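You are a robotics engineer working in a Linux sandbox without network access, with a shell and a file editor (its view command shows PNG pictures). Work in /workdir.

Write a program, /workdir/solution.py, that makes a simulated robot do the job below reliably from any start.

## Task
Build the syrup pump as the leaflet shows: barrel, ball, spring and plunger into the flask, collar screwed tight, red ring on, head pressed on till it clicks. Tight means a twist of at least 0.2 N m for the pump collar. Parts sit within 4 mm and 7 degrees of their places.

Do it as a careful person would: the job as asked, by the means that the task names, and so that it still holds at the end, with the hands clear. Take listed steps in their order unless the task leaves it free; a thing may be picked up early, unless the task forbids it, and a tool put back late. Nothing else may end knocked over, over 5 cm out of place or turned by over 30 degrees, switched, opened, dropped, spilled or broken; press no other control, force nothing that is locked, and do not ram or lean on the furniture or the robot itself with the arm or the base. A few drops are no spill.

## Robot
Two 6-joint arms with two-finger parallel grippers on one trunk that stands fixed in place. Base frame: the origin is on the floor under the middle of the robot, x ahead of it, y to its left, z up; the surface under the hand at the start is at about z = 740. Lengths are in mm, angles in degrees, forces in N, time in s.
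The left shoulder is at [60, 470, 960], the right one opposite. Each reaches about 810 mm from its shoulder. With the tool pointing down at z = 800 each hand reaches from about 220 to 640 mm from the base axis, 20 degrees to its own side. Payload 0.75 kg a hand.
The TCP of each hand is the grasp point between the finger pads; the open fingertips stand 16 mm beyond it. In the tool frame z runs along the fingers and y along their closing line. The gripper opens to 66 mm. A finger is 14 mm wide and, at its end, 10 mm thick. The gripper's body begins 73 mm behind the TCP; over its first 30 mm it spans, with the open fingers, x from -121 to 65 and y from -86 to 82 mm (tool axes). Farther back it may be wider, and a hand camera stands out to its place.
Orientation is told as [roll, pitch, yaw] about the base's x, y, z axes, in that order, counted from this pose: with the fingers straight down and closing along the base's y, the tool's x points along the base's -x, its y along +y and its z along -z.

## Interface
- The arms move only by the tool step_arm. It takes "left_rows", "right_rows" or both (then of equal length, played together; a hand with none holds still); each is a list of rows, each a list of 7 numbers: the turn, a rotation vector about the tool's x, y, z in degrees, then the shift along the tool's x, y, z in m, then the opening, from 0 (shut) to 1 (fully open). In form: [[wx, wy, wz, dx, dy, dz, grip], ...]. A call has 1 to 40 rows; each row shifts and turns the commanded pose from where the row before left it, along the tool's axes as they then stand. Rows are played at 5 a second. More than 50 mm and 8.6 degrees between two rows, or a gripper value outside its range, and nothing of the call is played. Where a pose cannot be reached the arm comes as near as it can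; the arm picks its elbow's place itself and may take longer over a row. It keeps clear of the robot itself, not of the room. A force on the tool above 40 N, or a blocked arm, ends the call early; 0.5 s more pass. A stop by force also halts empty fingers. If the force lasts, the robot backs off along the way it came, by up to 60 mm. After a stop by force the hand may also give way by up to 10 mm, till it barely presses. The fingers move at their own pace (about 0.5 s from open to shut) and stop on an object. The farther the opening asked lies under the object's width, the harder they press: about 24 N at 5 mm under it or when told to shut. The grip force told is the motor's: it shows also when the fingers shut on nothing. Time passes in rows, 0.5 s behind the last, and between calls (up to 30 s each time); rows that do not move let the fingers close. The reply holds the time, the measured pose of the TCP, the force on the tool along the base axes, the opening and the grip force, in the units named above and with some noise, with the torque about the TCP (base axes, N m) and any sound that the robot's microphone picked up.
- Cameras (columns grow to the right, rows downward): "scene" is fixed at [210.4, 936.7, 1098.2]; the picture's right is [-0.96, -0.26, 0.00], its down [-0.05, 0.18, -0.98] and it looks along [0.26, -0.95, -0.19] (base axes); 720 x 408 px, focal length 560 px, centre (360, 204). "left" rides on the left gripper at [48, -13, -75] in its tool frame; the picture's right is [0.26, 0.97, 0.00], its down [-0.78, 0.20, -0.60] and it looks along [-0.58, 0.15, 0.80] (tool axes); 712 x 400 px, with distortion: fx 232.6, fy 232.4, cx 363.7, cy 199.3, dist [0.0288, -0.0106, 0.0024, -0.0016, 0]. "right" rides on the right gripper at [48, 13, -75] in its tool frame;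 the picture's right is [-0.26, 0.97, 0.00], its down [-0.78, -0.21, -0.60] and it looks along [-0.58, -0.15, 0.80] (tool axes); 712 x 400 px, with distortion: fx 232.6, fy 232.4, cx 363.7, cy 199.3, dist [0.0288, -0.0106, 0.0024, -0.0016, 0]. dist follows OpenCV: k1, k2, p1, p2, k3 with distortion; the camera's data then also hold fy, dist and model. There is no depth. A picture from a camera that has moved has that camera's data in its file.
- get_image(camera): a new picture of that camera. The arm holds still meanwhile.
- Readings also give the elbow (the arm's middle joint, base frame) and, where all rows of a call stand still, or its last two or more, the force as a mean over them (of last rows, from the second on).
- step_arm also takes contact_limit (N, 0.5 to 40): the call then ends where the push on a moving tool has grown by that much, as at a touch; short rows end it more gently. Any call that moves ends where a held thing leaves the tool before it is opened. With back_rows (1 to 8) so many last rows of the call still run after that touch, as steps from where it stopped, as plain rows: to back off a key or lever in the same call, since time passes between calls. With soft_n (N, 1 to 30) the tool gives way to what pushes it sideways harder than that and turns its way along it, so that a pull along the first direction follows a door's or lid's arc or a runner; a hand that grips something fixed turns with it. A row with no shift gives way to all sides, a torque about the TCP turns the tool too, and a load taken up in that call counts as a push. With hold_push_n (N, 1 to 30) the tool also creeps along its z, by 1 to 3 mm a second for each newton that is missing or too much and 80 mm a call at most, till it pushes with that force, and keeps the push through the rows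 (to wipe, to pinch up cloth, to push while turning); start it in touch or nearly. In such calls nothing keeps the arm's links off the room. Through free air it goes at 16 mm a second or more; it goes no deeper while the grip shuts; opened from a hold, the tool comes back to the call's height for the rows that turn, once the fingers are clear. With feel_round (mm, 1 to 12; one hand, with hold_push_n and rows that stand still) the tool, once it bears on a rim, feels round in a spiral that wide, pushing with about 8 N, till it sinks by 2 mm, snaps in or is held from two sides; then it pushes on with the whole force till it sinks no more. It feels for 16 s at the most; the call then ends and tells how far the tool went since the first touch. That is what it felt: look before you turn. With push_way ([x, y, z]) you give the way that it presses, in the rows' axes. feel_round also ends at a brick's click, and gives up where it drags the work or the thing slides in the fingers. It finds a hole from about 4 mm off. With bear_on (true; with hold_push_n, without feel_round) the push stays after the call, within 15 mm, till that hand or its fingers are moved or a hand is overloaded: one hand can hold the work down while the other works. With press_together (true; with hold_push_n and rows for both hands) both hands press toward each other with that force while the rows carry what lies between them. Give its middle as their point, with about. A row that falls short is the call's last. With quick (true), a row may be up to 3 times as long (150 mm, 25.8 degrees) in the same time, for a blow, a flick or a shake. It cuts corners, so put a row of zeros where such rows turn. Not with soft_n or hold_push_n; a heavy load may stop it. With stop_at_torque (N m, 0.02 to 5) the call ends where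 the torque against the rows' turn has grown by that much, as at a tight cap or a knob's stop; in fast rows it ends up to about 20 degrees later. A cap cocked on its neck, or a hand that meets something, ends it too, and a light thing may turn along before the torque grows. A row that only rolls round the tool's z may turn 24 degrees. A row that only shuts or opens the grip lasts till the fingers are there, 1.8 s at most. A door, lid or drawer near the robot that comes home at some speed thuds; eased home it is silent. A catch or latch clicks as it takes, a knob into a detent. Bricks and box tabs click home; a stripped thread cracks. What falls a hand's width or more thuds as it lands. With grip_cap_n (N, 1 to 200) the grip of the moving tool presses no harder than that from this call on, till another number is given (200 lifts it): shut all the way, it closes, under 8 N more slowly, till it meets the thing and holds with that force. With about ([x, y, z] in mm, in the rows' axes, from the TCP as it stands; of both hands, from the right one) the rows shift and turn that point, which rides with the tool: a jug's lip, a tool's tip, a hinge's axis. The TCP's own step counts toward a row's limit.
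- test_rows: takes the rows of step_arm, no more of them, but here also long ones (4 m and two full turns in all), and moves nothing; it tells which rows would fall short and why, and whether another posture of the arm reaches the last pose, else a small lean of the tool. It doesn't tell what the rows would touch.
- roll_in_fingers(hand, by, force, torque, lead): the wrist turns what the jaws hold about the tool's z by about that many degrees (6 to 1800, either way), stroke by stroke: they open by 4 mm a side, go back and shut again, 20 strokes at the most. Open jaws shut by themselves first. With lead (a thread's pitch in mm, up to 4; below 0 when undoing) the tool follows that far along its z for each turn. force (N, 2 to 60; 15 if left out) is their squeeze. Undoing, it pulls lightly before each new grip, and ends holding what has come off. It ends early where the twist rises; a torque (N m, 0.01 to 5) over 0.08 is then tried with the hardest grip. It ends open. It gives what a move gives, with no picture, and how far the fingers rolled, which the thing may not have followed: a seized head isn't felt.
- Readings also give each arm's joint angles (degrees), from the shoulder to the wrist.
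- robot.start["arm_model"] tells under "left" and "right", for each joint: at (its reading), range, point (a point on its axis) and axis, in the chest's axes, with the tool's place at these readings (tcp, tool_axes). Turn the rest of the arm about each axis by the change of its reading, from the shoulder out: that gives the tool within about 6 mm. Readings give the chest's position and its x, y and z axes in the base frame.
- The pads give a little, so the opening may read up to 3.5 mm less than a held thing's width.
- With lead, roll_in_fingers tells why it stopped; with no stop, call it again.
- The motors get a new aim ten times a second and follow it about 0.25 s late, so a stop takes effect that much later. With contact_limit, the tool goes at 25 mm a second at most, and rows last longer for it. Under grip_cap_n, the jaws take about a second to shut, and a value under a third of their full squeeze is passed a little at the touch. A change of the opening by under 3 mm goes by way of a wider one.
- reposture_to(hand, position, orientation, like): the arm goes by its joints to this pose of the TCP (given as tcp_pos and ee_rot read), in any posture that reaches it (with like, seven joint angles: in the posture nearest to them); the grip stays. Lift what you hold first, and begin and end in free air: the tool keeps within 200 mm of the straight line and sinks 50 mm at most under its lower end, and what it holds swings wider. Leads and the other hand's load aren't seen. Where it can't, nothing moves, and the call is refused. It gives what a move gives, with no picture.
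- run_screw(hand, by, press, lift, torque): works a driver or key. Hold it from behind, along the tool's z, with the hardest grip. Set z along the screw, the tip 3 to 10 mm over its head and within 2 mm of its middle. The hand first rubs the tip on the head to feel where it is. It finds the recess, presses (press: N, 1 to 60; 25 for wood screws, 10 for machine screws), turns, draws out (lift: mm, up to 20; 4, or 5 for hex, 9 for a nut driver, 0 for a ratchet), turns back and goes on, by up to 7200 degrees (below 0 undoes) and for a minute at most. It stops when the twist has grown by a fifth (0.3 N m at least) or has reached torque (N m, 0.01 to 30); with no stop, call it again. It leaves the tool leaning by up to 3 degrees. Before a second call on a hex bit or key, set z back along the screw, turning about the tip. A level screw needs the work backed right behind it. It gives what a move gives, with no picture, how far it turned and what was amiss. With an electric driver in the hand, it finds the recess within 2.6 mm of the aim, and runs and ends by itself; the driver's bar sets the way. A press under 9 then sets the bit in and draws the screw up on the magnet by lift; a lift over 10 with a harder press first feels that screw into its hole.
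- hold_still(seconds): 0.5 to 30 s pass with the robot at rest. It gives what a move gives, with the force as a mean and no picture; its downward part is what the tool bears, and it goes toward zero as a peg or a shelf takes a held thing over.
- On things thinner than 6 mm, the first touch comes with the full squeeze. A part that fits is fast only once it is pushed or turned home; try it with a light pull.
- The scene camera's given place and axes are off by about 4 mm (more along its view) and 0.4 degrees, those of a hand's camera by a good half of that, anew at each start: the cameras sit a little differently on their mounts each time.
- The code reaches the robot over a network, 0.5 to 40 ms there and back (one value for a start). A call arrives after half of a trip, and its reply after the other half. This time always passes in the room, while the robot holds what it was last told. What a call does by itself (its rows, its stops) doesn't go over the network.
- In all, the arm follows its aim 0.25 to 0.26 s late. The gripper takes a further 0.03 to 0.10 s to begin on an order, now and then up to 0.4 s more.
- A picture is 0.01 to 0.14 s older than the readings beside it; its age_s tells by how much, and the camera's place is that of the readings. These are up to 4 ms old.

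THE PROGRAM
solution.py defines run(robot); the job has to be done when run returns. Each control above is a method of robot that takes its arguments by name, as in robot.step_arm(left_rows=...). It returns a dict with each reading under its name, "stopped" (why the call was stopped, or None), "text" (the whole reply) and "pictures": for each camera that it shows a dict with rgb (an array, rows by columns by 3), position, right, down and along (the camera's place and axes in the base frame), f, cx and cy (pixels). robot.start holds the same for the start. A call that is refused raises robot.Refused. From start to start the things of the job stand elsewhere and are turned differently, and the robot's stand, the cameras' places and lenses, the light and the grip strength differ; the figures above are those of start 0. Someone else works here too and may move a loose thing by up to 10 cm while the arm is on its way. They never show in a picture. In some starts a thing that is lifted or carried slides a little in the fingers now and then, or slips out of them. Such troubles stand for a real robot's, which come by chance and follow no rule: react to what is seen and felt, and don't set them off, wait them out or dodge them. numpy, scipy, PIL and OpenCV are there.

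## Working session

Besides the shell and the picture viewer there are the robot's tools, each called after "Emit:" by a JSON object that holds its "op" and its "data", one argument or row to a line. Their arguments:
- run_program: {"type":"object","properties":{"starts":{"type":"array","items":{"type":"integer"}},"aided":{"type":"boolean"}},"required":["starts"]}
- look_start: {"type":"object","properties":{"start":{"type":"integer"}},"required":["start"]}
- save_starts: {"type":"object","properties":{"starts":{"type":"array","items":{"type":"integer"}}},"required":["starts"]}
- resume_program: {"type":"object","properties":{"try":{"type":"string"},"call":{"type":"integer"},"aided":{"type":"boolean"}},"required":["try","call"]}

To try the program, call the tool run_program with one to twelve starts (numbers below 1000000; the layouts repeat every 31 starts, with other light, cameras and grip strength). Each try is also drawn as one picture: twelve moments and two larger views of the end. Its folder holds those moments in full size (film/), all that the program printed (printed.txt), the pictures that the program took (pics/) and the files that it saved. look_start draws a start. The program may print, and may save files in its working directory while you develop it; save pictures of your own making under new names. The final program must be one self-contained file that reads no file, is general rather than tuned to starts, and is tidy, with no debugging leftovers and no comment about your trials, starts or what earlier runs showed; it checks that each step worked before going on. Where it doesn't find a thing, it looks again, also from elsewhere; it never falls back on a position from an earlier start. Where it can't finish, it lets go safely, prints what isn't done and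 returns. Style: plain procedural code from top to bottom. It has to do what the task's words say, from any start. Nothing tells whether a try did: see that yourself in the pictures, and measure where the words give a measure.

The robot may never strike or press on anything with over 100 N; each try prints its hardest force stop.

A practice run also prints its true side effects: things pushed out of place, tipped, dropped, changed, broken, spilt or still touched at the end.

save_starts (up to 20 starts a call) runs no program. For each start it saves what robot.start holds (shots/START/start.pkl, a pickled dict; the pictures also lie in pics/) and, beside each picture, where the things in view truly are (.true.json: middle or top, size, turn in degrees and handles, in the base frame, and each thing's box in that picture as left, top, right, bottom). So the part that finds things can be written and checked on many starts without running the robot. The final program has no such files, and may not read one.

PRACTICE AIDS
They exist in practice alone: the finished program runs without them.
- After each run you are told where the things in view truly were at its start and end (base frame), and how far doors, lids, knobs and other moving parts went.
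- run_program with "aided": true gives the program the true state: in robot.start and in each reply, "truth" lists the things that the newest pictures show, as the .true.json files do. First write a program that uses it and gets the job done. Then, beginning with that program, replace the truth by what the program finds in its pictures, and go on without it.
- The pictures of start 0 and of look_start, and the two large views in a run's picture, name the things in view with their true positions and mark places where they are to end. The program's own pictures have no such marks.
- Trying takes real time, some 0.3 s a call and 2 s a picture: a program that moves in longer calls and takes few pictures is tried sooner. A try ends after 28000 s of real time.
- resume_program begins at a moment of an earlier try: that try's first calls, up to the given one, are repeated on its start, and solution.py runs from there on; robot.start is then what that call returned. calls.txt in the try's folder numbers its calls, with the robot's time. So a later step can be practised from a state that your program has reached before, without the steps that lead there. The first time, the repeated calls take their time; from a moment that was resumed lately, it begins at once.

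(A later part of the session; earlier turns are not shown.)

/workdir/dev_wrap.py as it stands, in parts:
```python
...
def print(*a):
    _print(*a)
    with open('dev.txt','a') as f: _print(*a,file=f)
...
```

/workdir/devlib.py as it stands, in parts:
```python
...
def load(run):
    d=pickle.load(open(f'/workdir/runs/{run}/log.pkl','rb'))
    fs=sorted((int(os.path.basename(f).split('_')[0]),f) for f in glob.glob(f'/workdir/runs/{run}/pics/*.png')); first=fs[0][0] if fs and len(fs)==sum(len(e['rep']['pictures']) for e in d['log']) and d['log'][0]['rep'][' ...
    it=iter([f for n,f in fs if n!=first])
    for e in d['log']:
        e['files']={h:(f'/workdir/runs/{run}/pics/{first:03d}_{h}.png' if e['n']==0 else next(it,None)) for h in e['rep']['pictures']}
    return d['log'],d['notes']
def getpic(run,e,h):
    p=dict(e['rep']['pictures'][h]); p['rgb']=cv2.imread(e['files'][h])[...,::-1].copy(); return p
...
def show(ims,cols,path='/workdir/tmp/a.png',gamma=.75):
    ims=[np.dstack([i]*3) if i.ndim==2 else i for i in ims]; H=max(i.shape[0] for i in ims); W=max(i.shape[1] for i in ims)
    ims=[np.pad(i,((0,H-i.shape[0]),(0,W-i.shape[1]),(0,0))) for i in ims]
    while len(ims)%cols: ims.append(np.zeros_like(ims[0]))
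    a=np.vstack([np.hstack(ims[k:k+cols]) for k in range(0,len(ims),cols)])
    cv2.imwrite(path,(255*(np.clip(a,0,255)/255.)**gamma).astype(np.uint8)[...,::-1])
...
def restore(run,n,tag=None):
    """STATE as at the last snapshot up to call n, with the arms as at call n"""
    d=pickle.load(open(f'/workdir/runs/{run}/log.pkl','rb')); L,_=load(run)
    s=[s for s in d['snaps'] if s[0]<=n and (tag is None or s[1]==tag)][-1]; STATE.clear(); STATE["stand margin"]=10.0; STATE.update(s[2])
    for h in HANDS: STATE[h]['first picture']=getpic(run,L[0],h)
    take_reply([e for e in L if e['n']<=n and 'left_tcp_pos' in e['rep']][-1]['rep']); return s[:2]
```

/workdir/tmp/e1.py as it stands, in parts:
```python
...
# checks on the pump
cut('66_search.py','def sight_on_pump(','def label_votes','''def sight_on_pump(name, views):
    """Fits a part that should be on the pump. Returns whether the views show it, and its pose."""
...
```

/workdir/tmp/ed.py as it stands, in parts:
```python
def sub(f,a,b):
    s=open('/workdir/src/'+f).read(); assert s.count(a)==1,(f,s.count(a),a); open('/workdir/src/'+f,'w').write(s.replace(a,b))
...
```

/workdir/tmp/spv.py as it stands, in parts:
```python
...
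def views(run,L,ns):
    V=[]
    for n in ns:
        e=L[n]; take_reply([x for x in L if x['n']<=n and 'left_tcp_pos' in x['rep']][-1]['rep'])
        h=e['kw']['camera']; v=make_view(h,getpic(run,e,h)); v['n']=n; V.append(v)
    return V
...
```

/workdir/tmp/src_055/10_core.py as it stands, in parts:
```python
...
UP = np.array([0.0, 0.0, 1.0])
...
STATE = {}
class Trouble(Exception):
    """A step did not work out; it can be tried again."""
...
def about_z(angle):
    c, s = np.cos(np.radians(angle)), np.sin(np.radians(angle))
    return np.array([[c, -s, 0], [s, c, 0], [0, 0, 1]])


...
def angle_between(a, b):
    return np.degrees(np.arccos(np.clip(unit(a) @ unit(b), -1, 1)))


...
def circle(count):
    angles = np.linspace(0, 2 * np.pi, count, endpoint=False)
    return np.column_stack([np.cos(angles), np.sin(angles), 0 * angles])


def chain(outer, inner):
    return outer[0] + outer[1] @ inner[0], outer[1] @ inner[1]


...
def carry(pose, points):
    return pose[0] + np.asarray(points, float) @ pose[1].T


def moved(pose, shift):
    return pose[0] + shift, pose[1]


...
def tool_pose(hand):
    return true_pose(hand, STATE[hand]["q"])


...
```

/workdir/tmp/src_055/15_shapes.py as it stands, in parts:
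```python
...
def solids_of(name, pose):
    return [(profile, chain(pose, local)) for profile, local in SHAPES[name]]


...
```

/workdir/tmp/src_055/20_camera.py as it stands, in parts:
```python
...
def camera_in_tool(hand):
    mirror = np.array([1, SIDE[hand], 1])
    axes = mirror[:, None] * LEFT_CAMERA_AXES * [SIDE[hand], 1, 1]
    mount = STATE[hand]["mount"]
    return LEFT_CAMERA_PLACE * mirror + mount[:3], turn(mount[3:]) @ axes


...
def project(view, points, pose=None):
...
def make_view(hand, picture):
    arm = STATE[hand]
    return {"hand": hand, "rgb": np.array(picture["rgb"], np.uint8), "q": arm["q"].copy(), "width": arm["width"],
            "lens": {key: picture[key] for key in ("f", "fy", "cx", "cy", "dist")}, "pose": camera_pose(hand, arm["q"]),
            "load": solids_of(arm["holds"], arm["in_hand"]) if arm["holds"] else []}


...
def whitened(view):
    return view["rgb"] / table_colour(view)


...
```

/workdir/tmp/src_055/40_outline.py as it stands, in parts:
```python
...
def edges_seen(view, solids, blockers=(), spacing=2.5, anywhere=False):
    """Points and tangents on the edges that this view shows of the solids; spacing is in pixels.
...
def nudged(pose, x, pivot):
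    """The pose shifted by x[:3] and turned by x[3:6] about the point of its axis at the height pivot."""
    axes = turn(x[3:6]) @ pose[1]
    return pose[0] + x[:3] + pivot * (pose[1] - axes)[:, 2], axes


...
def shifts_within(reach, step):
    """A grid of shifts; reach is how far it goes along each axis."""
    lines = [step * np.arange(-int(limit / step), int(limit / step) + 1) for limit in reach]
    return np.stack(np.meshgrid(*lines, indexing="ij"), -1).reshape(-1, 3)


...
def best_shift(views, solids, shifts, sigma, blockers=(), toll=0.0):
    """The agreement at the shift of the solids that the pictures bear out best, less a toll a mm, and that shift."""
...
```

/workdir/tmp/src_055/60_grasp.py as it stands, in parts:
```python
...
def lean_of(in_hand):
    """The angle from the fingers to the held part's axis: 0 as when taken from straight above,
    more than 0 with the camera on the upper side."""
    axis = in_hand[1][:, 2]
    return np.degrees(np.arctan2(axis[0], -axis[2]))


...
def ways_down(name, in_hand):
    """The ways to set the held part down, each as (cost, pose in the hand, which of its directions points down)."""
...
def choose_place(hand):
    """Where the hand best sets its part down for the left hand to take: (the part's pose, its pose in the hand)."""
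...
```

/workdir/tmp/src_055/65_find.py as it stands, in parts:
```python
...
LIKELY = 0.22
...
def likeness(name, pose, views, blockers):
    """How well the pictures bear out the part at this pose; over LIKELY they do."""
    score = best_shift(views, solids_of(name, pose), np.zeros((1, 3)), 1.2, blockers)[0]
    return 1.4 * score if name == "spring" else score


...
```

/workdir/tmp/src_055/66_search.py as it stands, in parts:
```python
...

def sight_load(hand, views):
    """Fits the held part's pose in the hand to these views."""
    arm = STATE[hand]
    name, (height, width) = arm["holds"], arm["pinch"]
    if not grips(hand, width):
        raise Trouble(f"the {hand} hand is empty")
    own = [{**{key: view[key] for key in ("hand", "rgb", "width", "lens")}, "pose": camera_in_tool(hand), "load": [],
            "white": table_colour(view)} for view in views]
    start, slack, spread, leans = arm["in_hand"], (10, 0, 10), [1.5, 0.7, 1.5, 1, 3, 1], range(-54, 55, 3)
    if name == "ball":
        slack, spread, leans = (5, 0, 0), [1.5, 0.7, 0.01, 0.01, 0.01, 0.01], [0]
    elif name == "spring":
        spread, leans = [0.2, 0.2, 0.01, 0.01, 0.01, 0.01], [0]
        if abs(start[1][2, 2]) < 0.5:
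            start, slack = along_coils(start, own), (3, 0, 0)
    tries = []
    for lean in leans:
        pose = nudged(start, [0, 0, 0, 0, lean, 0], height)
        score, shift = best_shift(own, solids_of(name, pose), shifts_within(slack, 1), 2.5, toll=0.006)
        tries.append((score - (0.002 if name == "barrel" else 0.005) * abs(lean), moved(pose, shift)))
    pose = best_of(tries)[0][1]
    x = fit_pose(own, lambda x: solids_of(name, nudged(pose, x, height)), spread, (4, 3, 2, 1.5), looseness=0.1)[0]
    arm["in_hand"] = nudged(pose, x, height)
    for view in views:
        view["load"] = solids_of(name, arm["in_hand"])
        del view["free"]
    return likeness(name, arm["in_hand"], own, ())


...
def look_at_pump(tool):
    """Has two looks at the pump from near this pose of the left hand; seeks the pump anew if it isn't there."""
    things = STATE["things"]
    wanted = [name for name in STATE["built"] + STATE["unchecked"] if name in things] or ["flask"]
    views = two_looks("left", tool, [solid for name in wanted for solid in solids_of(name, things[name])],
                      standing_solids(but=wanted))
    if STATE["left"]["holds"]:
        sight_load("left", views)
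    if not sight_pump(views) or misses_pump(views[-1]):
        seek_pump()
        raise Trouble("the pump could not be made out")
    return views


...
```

View /workdir/tmp/a.png

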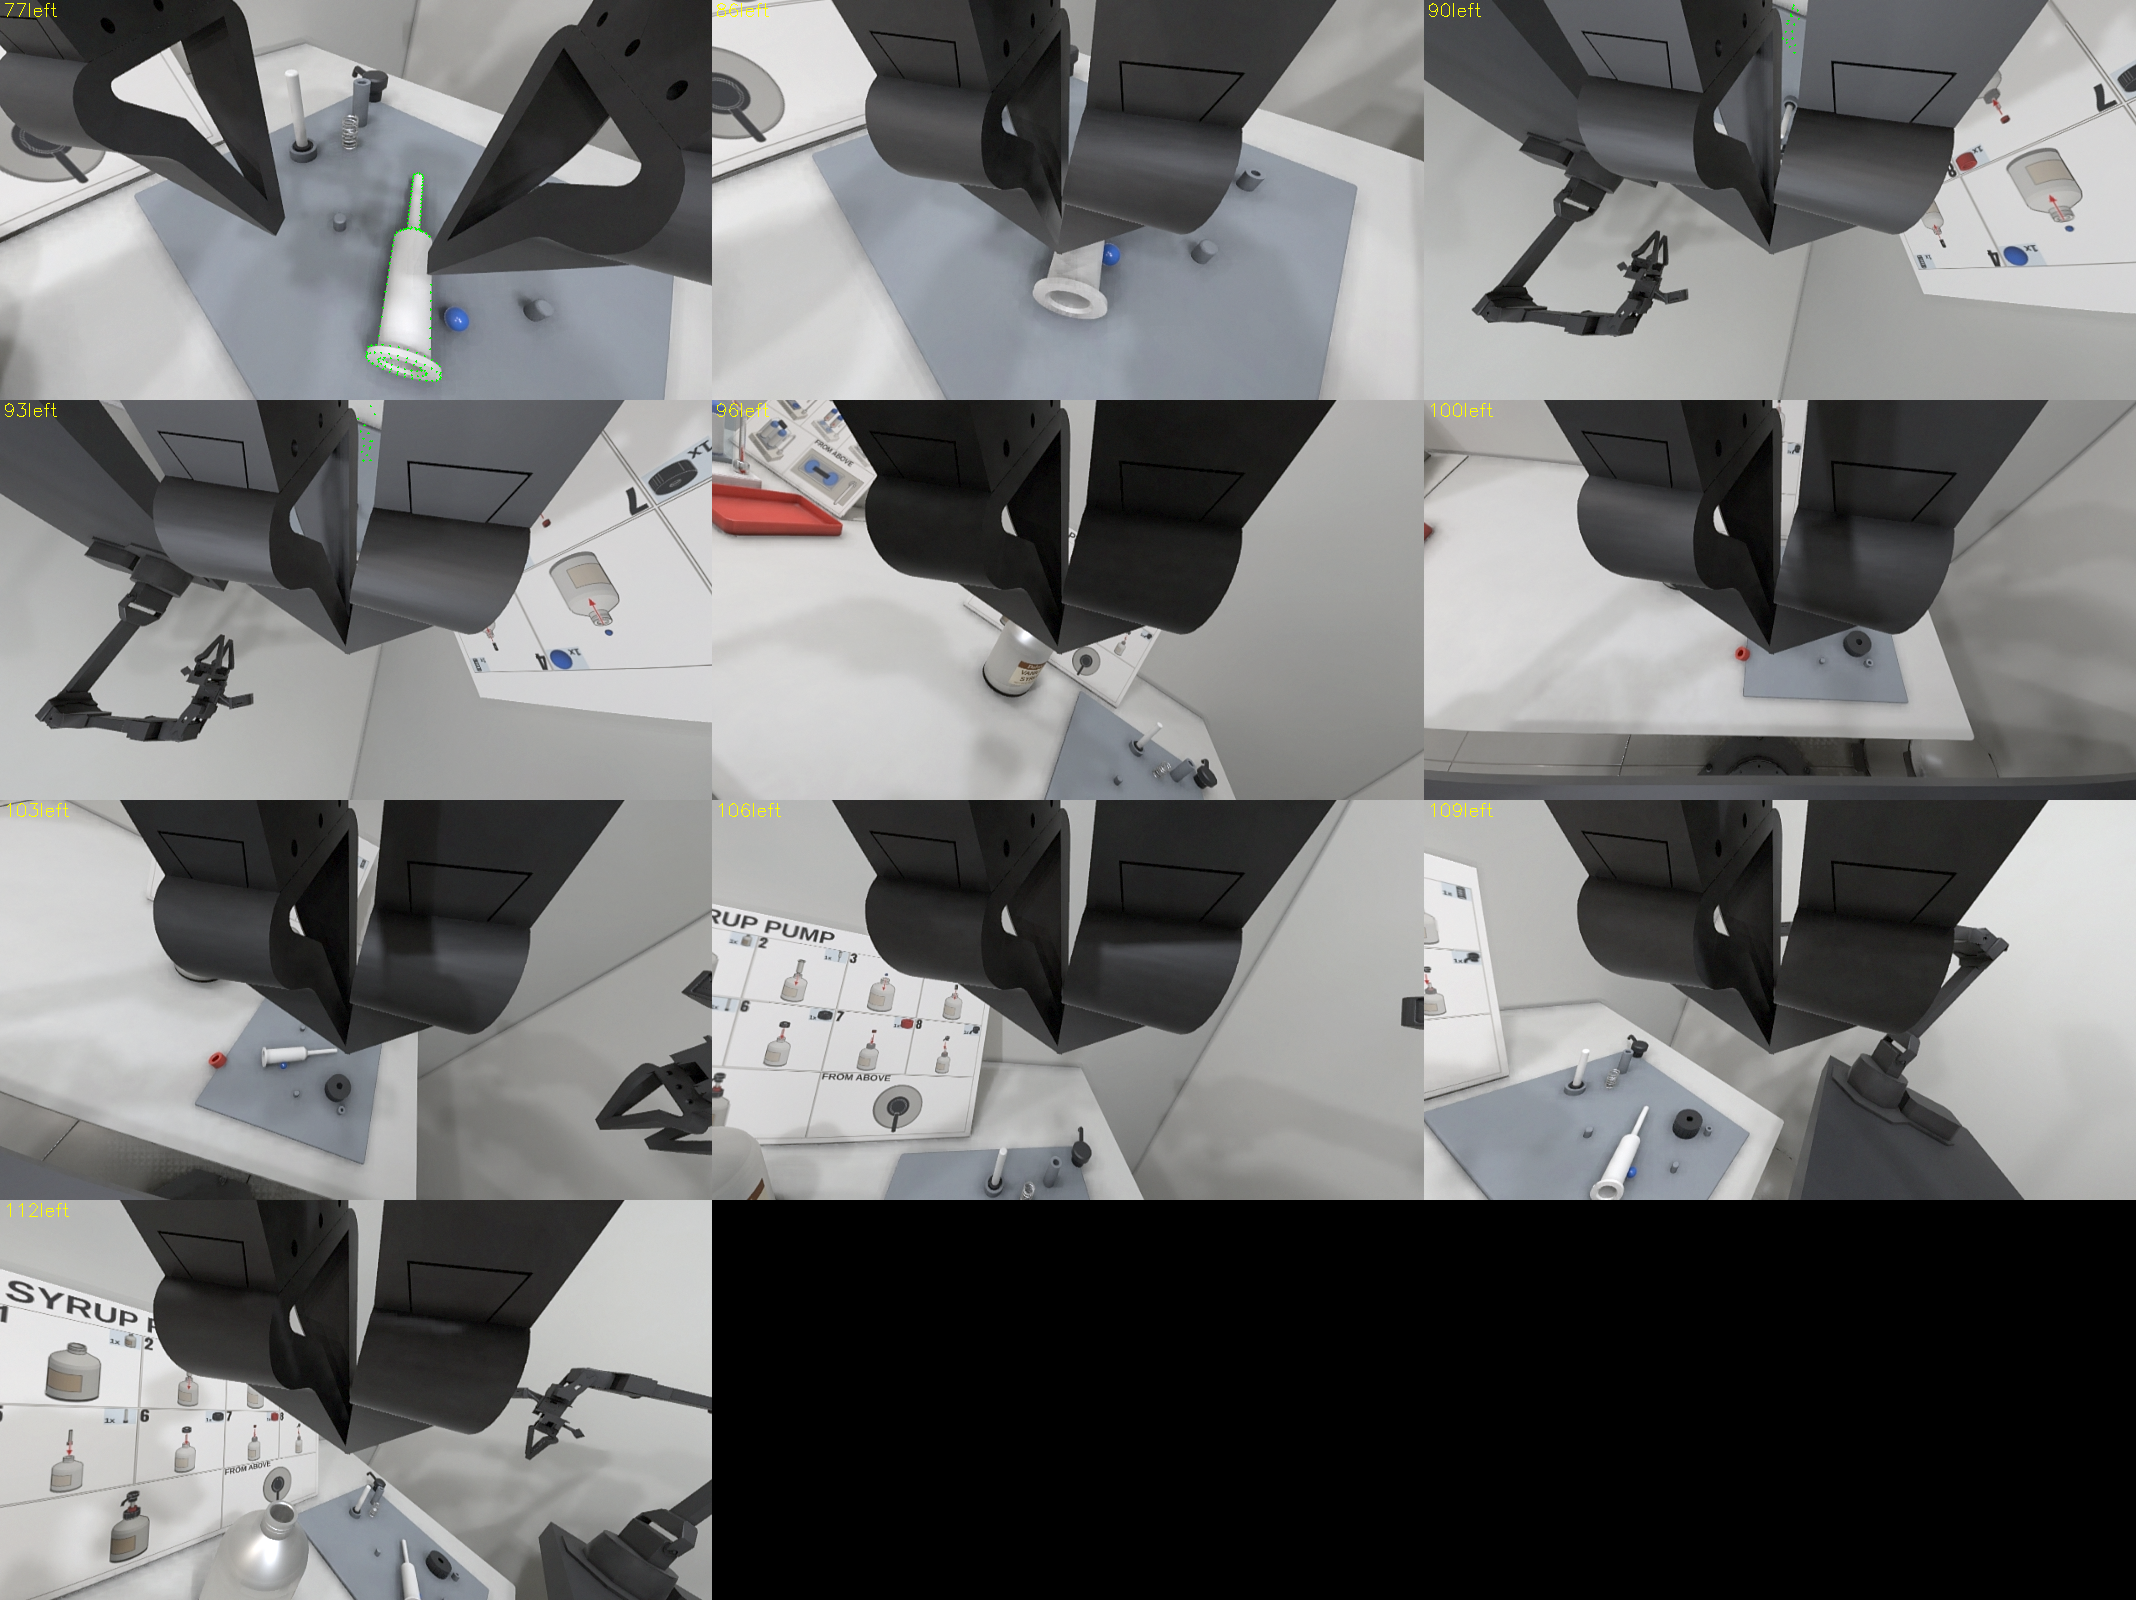

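```bash
cd /workdir; grep -l "did not come down\|has turned in the fingers" runs/*/printed.txt; cd tmp; cat > e.py <<'EOF'
from ed import *
f='66_search.py'
sub(f,'''def sight_load(hand, views):
    """Fits the held part's pose in the hand to these views."""
''','''def sight_load(hand, views, swung=False):
    """Fits the held part's pose in the hand to these views, if swung whichever way it points. Returns its likeness."""
''')
sub(f,'''    start, slack, spread, leans = arm["in_hand"], (10, 0, 10), [1.5, 0.7, 1.5, 1, 3, 1], range(-54, 55, 3)
''','''    start, slack, spread = arm["in_hand"], (10, 0, 10), [1.5, 0.7, 1.5, 1, 3, 1]
    leans = range(-180, 180, 6) if swung else range(-54, 55, 3)
    spins = range(0, 360, 20) if swung and name == "head" else [0]
''')
sub(f,'''    for lean in leans:
        pose = nudged(start, [0, 0, 0, 0, lean, 0], height)
        score, shift = best_shift(own, solids_of(name, pose), shifts_within(slack, 1), 2.5, toll=0.006)
        tries.append((score - (0.002 if name == "barrel" else 0.005) * abs(lean), moved(pose, shift)))
''','''    for lean, spin in [(lean, spin) for lean in leans for spin in spins]:
        pose = nudged((start[0], start[1] @ about_z(spin)), [0, 0, 0, 0, lean, 0], height)
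        score, shift = best_shift(own, solids_of(name, pose), shifts_within(slack, 1 + swung), 2.5, toll=0.006)
        tries.append((score - (0 if swung else 0.002 if name == "barrel" else 0.005) * abs(lean), moved(pose, shift)))
''')
sub(f,'''        del view["free"]
''','''        view.pop("free", None)
''')
sub(f,'''    if STATE["left"]["holds"]:
        sight_load("left", views)
''','''    if STATE["left"]["holds"] and sight_load("left", views) < LIKELY:
        sight_load("left", views, True)
        STATE["probes"] = np.inf
        raise Trouble(f"the {STATE['left']['holds']} has swung round in the fingers")
''')
EOF
python3 e.py; cd ..; sed -n 120,178p src/20_camera.py; cat > tmp/t2.py <<'EOF'
from devlib import *
import time
run='056_start273'; L,N=load(run); V=[]
for e in L:
    if e['n'] in (533,537):
        restore(run,e['n'],'put head'); V.append(make_view('left',getpic(run,e,'left')))
arm=STATE['left']; print(arm['in_hand']); print(sight_load('left',V)); t=time.time(); print(sight_load('left',V,True),time.time()-t); print(arm['in_hand'],lean_of(arm['in_hand']))
P=chain(tool_pose('left'),arm['in_hand']); print(carry(P,[19.5,0,14.5]),angle_between(P[1][:,2],UP),'true [550,279,978] 102')
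ims=[]
for v in V:
    im=(whitened(v)*200).astype(np.float32); v['pose']=camera_in_tool('left')
    for q in project(v,edges_seen(v,solids_of('head',arm['in_hand']),spacing=5,anywhere=True)[0]): cv2.circle(im,tuple(np.round(q*8).astype(int).tolist()),5,(0,255,0),-1,shift=3)
    ims.append(cv2.resize(im[::-1,::-1][130:350,220:480],None,fx=3,fy=3))
show(ims,2)
print([(round(c,1),d) for c,w,d in ways_down('head',arm['in_hand'])]); t=time.time(); print(choose_place('left'),time.time()-t)
EOF
./py tmp/t2.py
```

```text
def blot_out_solids(mask, view, solids, pose):
    for profile, frame in solids:
        rings = carry(frame, profile[:, :1, None] * circle(16) + profile[:, 1:, None] * UP)
        for pair in zip(rings, np.roll(rings, -1, 0)):
            blot_out(mask, view, np.vstack(pair), pose)


def free_of_fingers(view):
    """1 where the picture shows something other than the hand's own fingers and what they hold."""
    if "free" not in view:
        mask, pose = np.ones(view["rgb"].shape[:2], np.uint8), camera_in_tool(view["hand"])
        for side in (-1, 1):
            for piece in FINGER_PIECES:
                fill_hull(mask, project(view, on_finger(piece, view["width"], side), pose), 0)
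        blot_out_solids(mask, view, view["load"], pose)
        view["free"] = cv2.erode(mask, np.ones((7, 7)), borderValue=1)
    return view["free"]


def table_colour(view):
    if "white" not in view:
        rows, columns = view["rgb"].shape[:2]
        grid = np.stack(np.meshgrid(np.arange(4, columns, 8), np.arange(4, rows, 8)), -1).reshape(-1, 2)
        x, y, _ = on_plane(view["pose"], rays(view, grid), TABLE_Z).T
        free = sample(free_of_fingers(view), grid) > 0.5
        table = free & (x > 240) & (x < 740) & (y > -400) & (y < 480)
        colours = sample(view["rgb"], grid[table if table.sum() > 60 else free])
        light = colours.sum(1)
        low, high = np.percentile(light, [82, 96])
        view["white"] = np.median(colours[(light >= low) & (light <= high)], 0) + 0.1
    return view["white"]


def whitened(view):
    return view["rgb"] / table_colour(view)


def step_along(image, pixels, normals, reach, sign=1):
    """Looks along each normal for the steepest rise (sign -1: fall, 0: either). Returns offsets and heights."""
    spots = np.arange(-reach - 1.5, reach + 1.6, 0.5)
    values = sample(image, pixels[:, None] + normals[:, None] * spots[None, :, None])
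    rise = values[:, 4:] - values[:, :-4]
    if rise.ndim == 3:
        rise = np.linalg.norm(rise, axis=2) / np.sqrt(3)
    else:
        sign = np.broadcast_to(sign, len(pixels))[:, None]
        rise = np.where(sign == 0, abs(rise), rise * sign)
    rows = np.arange(len(pixels))
    best = (rise[:, 1:-1] * (1 - 0.4 * (spots[3:-3] / reach) ** 2)).argmax(1) + 1
    before, peak, after = rise[rows, best - 1], rise[rows, best], rise[rows, best + 1]
    fine = np.clip(0.25 * (before - after) / np.minimum(before - 2 * peak + after, -1e-6), -0.5, 0.5)
    return spots[best + 2] + fine, np.where((peak >= before) & (peak >= after), peak, 0)


def normals_of(view, points, tangents, pose=None):
    pixels = project(view, points, pose)
    along = unit(project(view, points + 0.1 * tangents, pose) - pixels)
    return pixels, np.column_stack([-along[:, 1], along[:, 0]])

(array([-1.29, -0.05,  9.4 ]), array([[ 0.05,  0.18,  0.98],
       [ 0.95, -0.31,  0.01],
       [ 0.3 ,  0.93, -0.18]]))
0.09005361122376893
0.46768555338174617 7.315592527389526
(array([ 2.83,  0.08, 16.54]), array([[-0.31, -0.95, -0.02],
       [ 0.95, -0.31,  0.  ],
       [-0.01, -0.01,  1.  ]])) -179.1054219604723
[552.85 278.64 978.57] 101.74467902217218 true [550,279,978] 102
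[(np.float64(25.1), (0, 0, 1))]
((array([337.91,  35.  , 777.  ]), array([[ 0.94,  0.34,  0.  ],
       [ 0.34, -0.94,  0.  ],
       [ 0.  ,  0.  , -1.  ]])), (array([ 2.83,  0.08, 16.54]), array([[-0.31, -0.95, -0.02],
       [ 0.95, -0.31,  0.  ],
       [-0.01, -0.01,  1.  ]]))) 17.87465238571167
```

View /workdir/tmp/a.png

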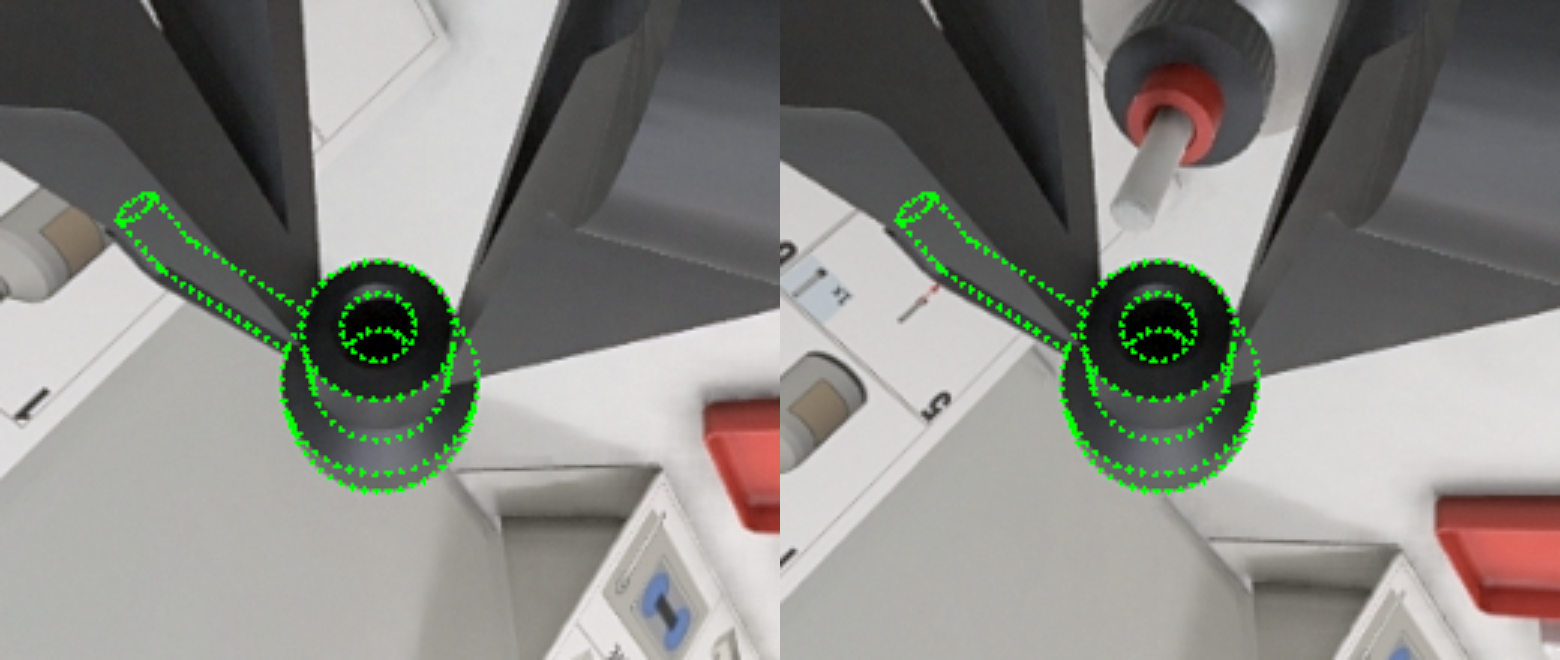

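```bash
cd /workdir && ls && wc -l src/*.py && cat dev_wrap.py && cat exp/gen.py && cat build.sh final.sh
```

```text
__pycache__
build.sh
dev_wrap.py
devlib.py
exp
final.sh
mont.py
pics
py
runs
sheet.py
shots
solution.py
src
start0
tmp
   372 src/10_core.py
    69 src/15_shapes.py
   178 src/20_camera.py
   117 src/30_calibrate.py
   168 src/40_outline.py
   114 src/50_room.py
   173 src/55_travel.py
   306 src/60_grasp.py
   260 src/65_find.py
   282 src/66_search.py
   121 src/70_handle.py
   317 src/80_build.py
  2477 total

# ---- development only
import pickle as _pickle, traceback as _tb, time as _time, copy as _copy
class _Rec:
    def __init__(s,r): s.r=r; s.start=r.start; s.Refused=r.Refused; s.log=[]; s.n=0; s.t=0; s._put('start',{},r.start)
    def _put(s,name,kw,rep):
        s.t=rep.get('time',s.t)
        d={k:v for k,v in rep.items() if k!='pictures'}; d['pictures']={c:{k:v for k,v in p.items() if k!='rgb'} for c,p in (rep.get('pictures') or {}).items()}
        s.log.append(dict(n=s.n,name=name,kw=kw,rep=d,cal={h:{k:np.copy(v) for k,v in STATE[h].items() if k in('offsets','flex','mount','command','q','width')} for h in HANDS if h in STATE}))
        if rep.get('heard') or rep.get('stopped'): _say('!!',name,rep.get('heard'),rep.get('stopped'))
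    def __getattr__(s,name):
        def f(**kw):
            s.n+=1; rep=getattr(s.r,name)(**kw); s._put(name,kw,rep); return rep
        return f
NOTES=[]; SNAPS=[]; _R=[]
def _say(*a):
    if _R:
        with open('dev.txt','a') as f: _print(f'[{_R[0].n} {_R[0].t:.0f}s]',*a,file=f)
import builtins as _b
_print=_b.print
def print(*a):
    _print(*a)
    with open('dev.txt','a') as f: _print(*a,file=f)
def truth(name):
    for e in _R[0].log[::-1]:
        for t in e['rep'].get('truth') or []:
            if name==t['name'].split()[-1]: return t
def _tr(name):
    t,f=truth(name),truth('flask')
    if not t or not f: return ''
    d=np.array(t['centre'],float)-f['centre']+[0,0,75]
    if name=='head': d-=19.5*heading(t['yaw']-90)
    return f"<true d{d[:2]} low {d[2]-HEIGHT[name]/2:.1f} tilt {t['tilt']} relyaw {wrap(t['yaw']-f['yaw']):.0f}>"
def _inh(h,n):
    t=truth(n)
    if not t: return ''
    P=chain(tool_pose(h),STATE[h]['in_hand']); c=carry(P,[19.5*(n=='head'),0,HEIGHT[n]/2])
    return f"<err {(c-t['centre']).round(1)} tilt {angle_between(P[1][:,2],UP):.0f}/{t['tilt']}>"
def _snap(tag):
    s={k:_copy.deepcopy(v) for k,v in STATE.items() if k not in('robot','reply','left','right')}
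    for h in HANDS: s[h]={k:_copy.deepcopy(v) for k,v in STATE[h].items() if k!='first picture'}
    SNAPS.append((_R[0].n,tag,s))
def _note(tag,views,solids):
    for v in views: NOTES.append((tag,v.get('n'),v['pose'],solids))
def _hook(name,before=None,after=None):
    f=globals()[name]
    def g(*a,**k):
        c=before(*a,**k) if before else None
        r=f(*a,**k)
        if after: after(r,c,*a,**k)
        return r
    globals()[name]=g
def _p(name,pose): return f"{middle_of(name,pose)} ax{pose[1][:,2]}"
def _hooks():
    T=lambda: STATE['things']
    _hook('look',None,lambda r,c,h: r.update(n=_R[0].n))
    _hook('first_look',None,lambda r,c: _say('found',{n:middle_of(n,p).round().tolist() for n,p in T().items()}))
    _hook('add_part',lambda n:(_snap('add '+n),_say('== add',n)))
    _hook('tighten',lambda:(_snap('tighten'),_say('== tighten')))
    _hook('finish_head',lambda:(_snap('finish'),_say('== finish head')))
    _hook('search',lambda n:(_snap('search '+n),_say('search',n)),lambda r,c,n:_say('  ->',_p(n,T()[n])))
    _hook('take',lambda n,d:_snap('take '+n),lambda r,c,n,d:_say('took',n,[(h,STATE[h]['width'],STATE['reply'][h+'_gripper_force']) for h in HANDS if STATE[h]['holds']]))
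    _hook('choose_grip',None,lambda g,c,n,p,d,like=None: like and _say('grip',g and f"{g['hand']} cost {g['cost']:.1f} gap {g['gap']:.1f} pinch {g['pinch']} tilt {angle_between(g['tool'][1][:,2],-UP):.0f}"))
    _hook('sight_part',lambda n,V:(_snap('sight '+n),T()[n])[1],lambda r,c,n,V:(_note('part '+n,V,solids_of(n,r)),_say('sight',n,'moved',middle_of(n,r)-middle_of(n,c),'ax',r[1][:,2],'like %.2f'%likeness(n,r,V,standing_solids(but=(n,))))))
    def ld(r,c,h,V):
        a=STATE[h]; n=a['holds']; _say('load',n,'like %.2f'%r,'d',carry(a['in_hand'],(0,0,a['pinch'][0]))-carry(c,(0,0,a['pinch'][0])),'lean %.1f>%.1f'%(lean_of(c),lean_of(a['in_hand'])),'y %.1f'%np.degrees(a['in_hand'][1][1,2]),'w',a['width'],_inh(h,n))
        _note('load '+n,V[-1:],solids_of(n,chain(true_pose(h,V[-1]['q']),a['in_hand'])))
    _hook('sight_load',lambda h,V:STATE[h]['in_hand'],ld)
    _hook('sight_pump',lambda V:(_snap('pump'),T()['flask'][0])[1],lambda r,c,V:(_note('pump',V,pump_solids()),_say('pump',r,'d',T()['flask'][0]-c,'like %.2f'%best_shift(V,pump_solids(but=('flask',)) or pump_solids(),np.zeros((1,3)),1.2,[s for n in STATE['unchecked']+['flask']*bool(STATE['built']) for s in solids_of(n,T()[n])])[0],T()['plunger'][1][:,2] if 'plunger' in STATE['built'] else '')))
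    _hook('sight_on_pump',None,lambda r,c,n,V:(_note('on '+n,V,solids_of(n,r[1])),_say('on pump',n,r[0],'at',r[1][0]-T()['flask'][0],'tilt %.1f'%angle_between(r[1][1][:,2],UP),'yaw %.1f'%bearing(r[1][1][:,0]),'like %.2f'%likeness(n,r[1],V,standing_solids(but=(n,))),_tr(n))))
    _hook('bore_colours',None,lambda r,c,v:(_note('bore '+STATE['unchecked'][0],[v],solids_of('barrel',T()['barrel'])),_say('bore',np.array(r))))
    _hook('is_in_bore',None,lambda r,c,n:_say('in bore',n,r,_tr(n)))
    _hook('choose_shove',None,lambda r,c,n,d:_say('SHOVE',n,r[:3],'tilt %.0f'%angle_between(r[3][1][:,2],-UP)))
    _hook('put_on',lambda n,p:(_snap('put '+n),_say('put on',n,'lean %.0f'%lean_of(p[1]),'angle',p[2],'end',p[3])))
    _hook('put_down',lambda h:(_snap('down'),_say('put down',h)))
    _hook('let_go',lambda h,p:_say('let go',STATE[h]['holds'],'held at',middle_of(STATE[h]['holds'],chain(tool_pose(h),STATE[h]['in_hand']))-middle_of(STATE[h]['holds'],p),'F',STATE['reply'][h+'_ft_force']))
    _hook('settle',None,lambda r,c,*a,**k: (np.hypot(*r[:2])>1.3 or abs(r[2])>3) and _say('settle left',r))
    _hook('screw_stroke',lambda *a:_R[0].n,lambda r,c,*a:_say('stroke twist',r,'tq',' '.join('%d'%round(100*e['rep']['left_torque'][2]) for e in _R[0].log[c:] if 'left_rows' in e['kw'] and e['kw']['left_rows'][0][6]==0),'grip',max(e['rep'].get('left_gripper_force',0) for e in _R[0].log[c:])))
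    _hook('find_label',None,lambda r,c:_say('label',r,'true',truth('flask') and wrap(truth('flask')['yaw']-90)))
    _hook('press_home',None,lambda r,c:_say('pressed',r,STATE['reply']['left_ft_force']))
    _hook('regain',lambda:_say('regain'))
_run=run
def run(robot):
    np.set_printoptions(precision=2,suppress=True,linewidth=200)
    open('dev.txt','w').close(); r=_Rec(robot); _R[:]=[r]; NOTES.clear(); SNAPS.clear(); t=_time.process_time()
    if not globals().get('_HOOKED'): _hooks(); globals()['_HOOKED']=True
    try: (globals().get('_resume') or _run)(r)
    except Exception: print(_tb.format_exc())
    finally:
        _say('END cpu %.0f'%(_time.process_time()-t))
        _pickle.dump(dict(log=r.log,notes=NOTES,snaps=SNAPS),open('log.pkl','wb'))
def _resume(robot):
    d=_pickle.load(open(f'/workdir/runs/{_RUN}/log.pkl','rb'))
    s=[s for s in d['snaps'] if s[1]==_TAG and s[0]==_CALL][0]
    STATE.clear(); STATE['stand margin']=10.0; STATE.update(s[2]); STATE['robot']=robot
    p=_pickle.load(open(f'/workdir/shots/{_RUN.split("start")[1]}/start.pkl','rb'))['pictures']
    for h in HANDS: STATE[h]['first picture']=p[h]
    take_reply(robot.start)
    for name in _PARTS:
        if name not in STATE['built']: add_part(name)
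        if name=='collar': tighten()
        if name=='head': finish_head()
        print(name,'done')
    stand_down()
#!/bin/bash
# build.sh [extra files...] : development build
cat src/*.py "$@" dev_wrap.py > solution.py
python3 -m py_compile solution.py
#!/bin/bash
cat src/*.py > solution.py
python3 -m py_compile solution.py && md5sum solution.py
```

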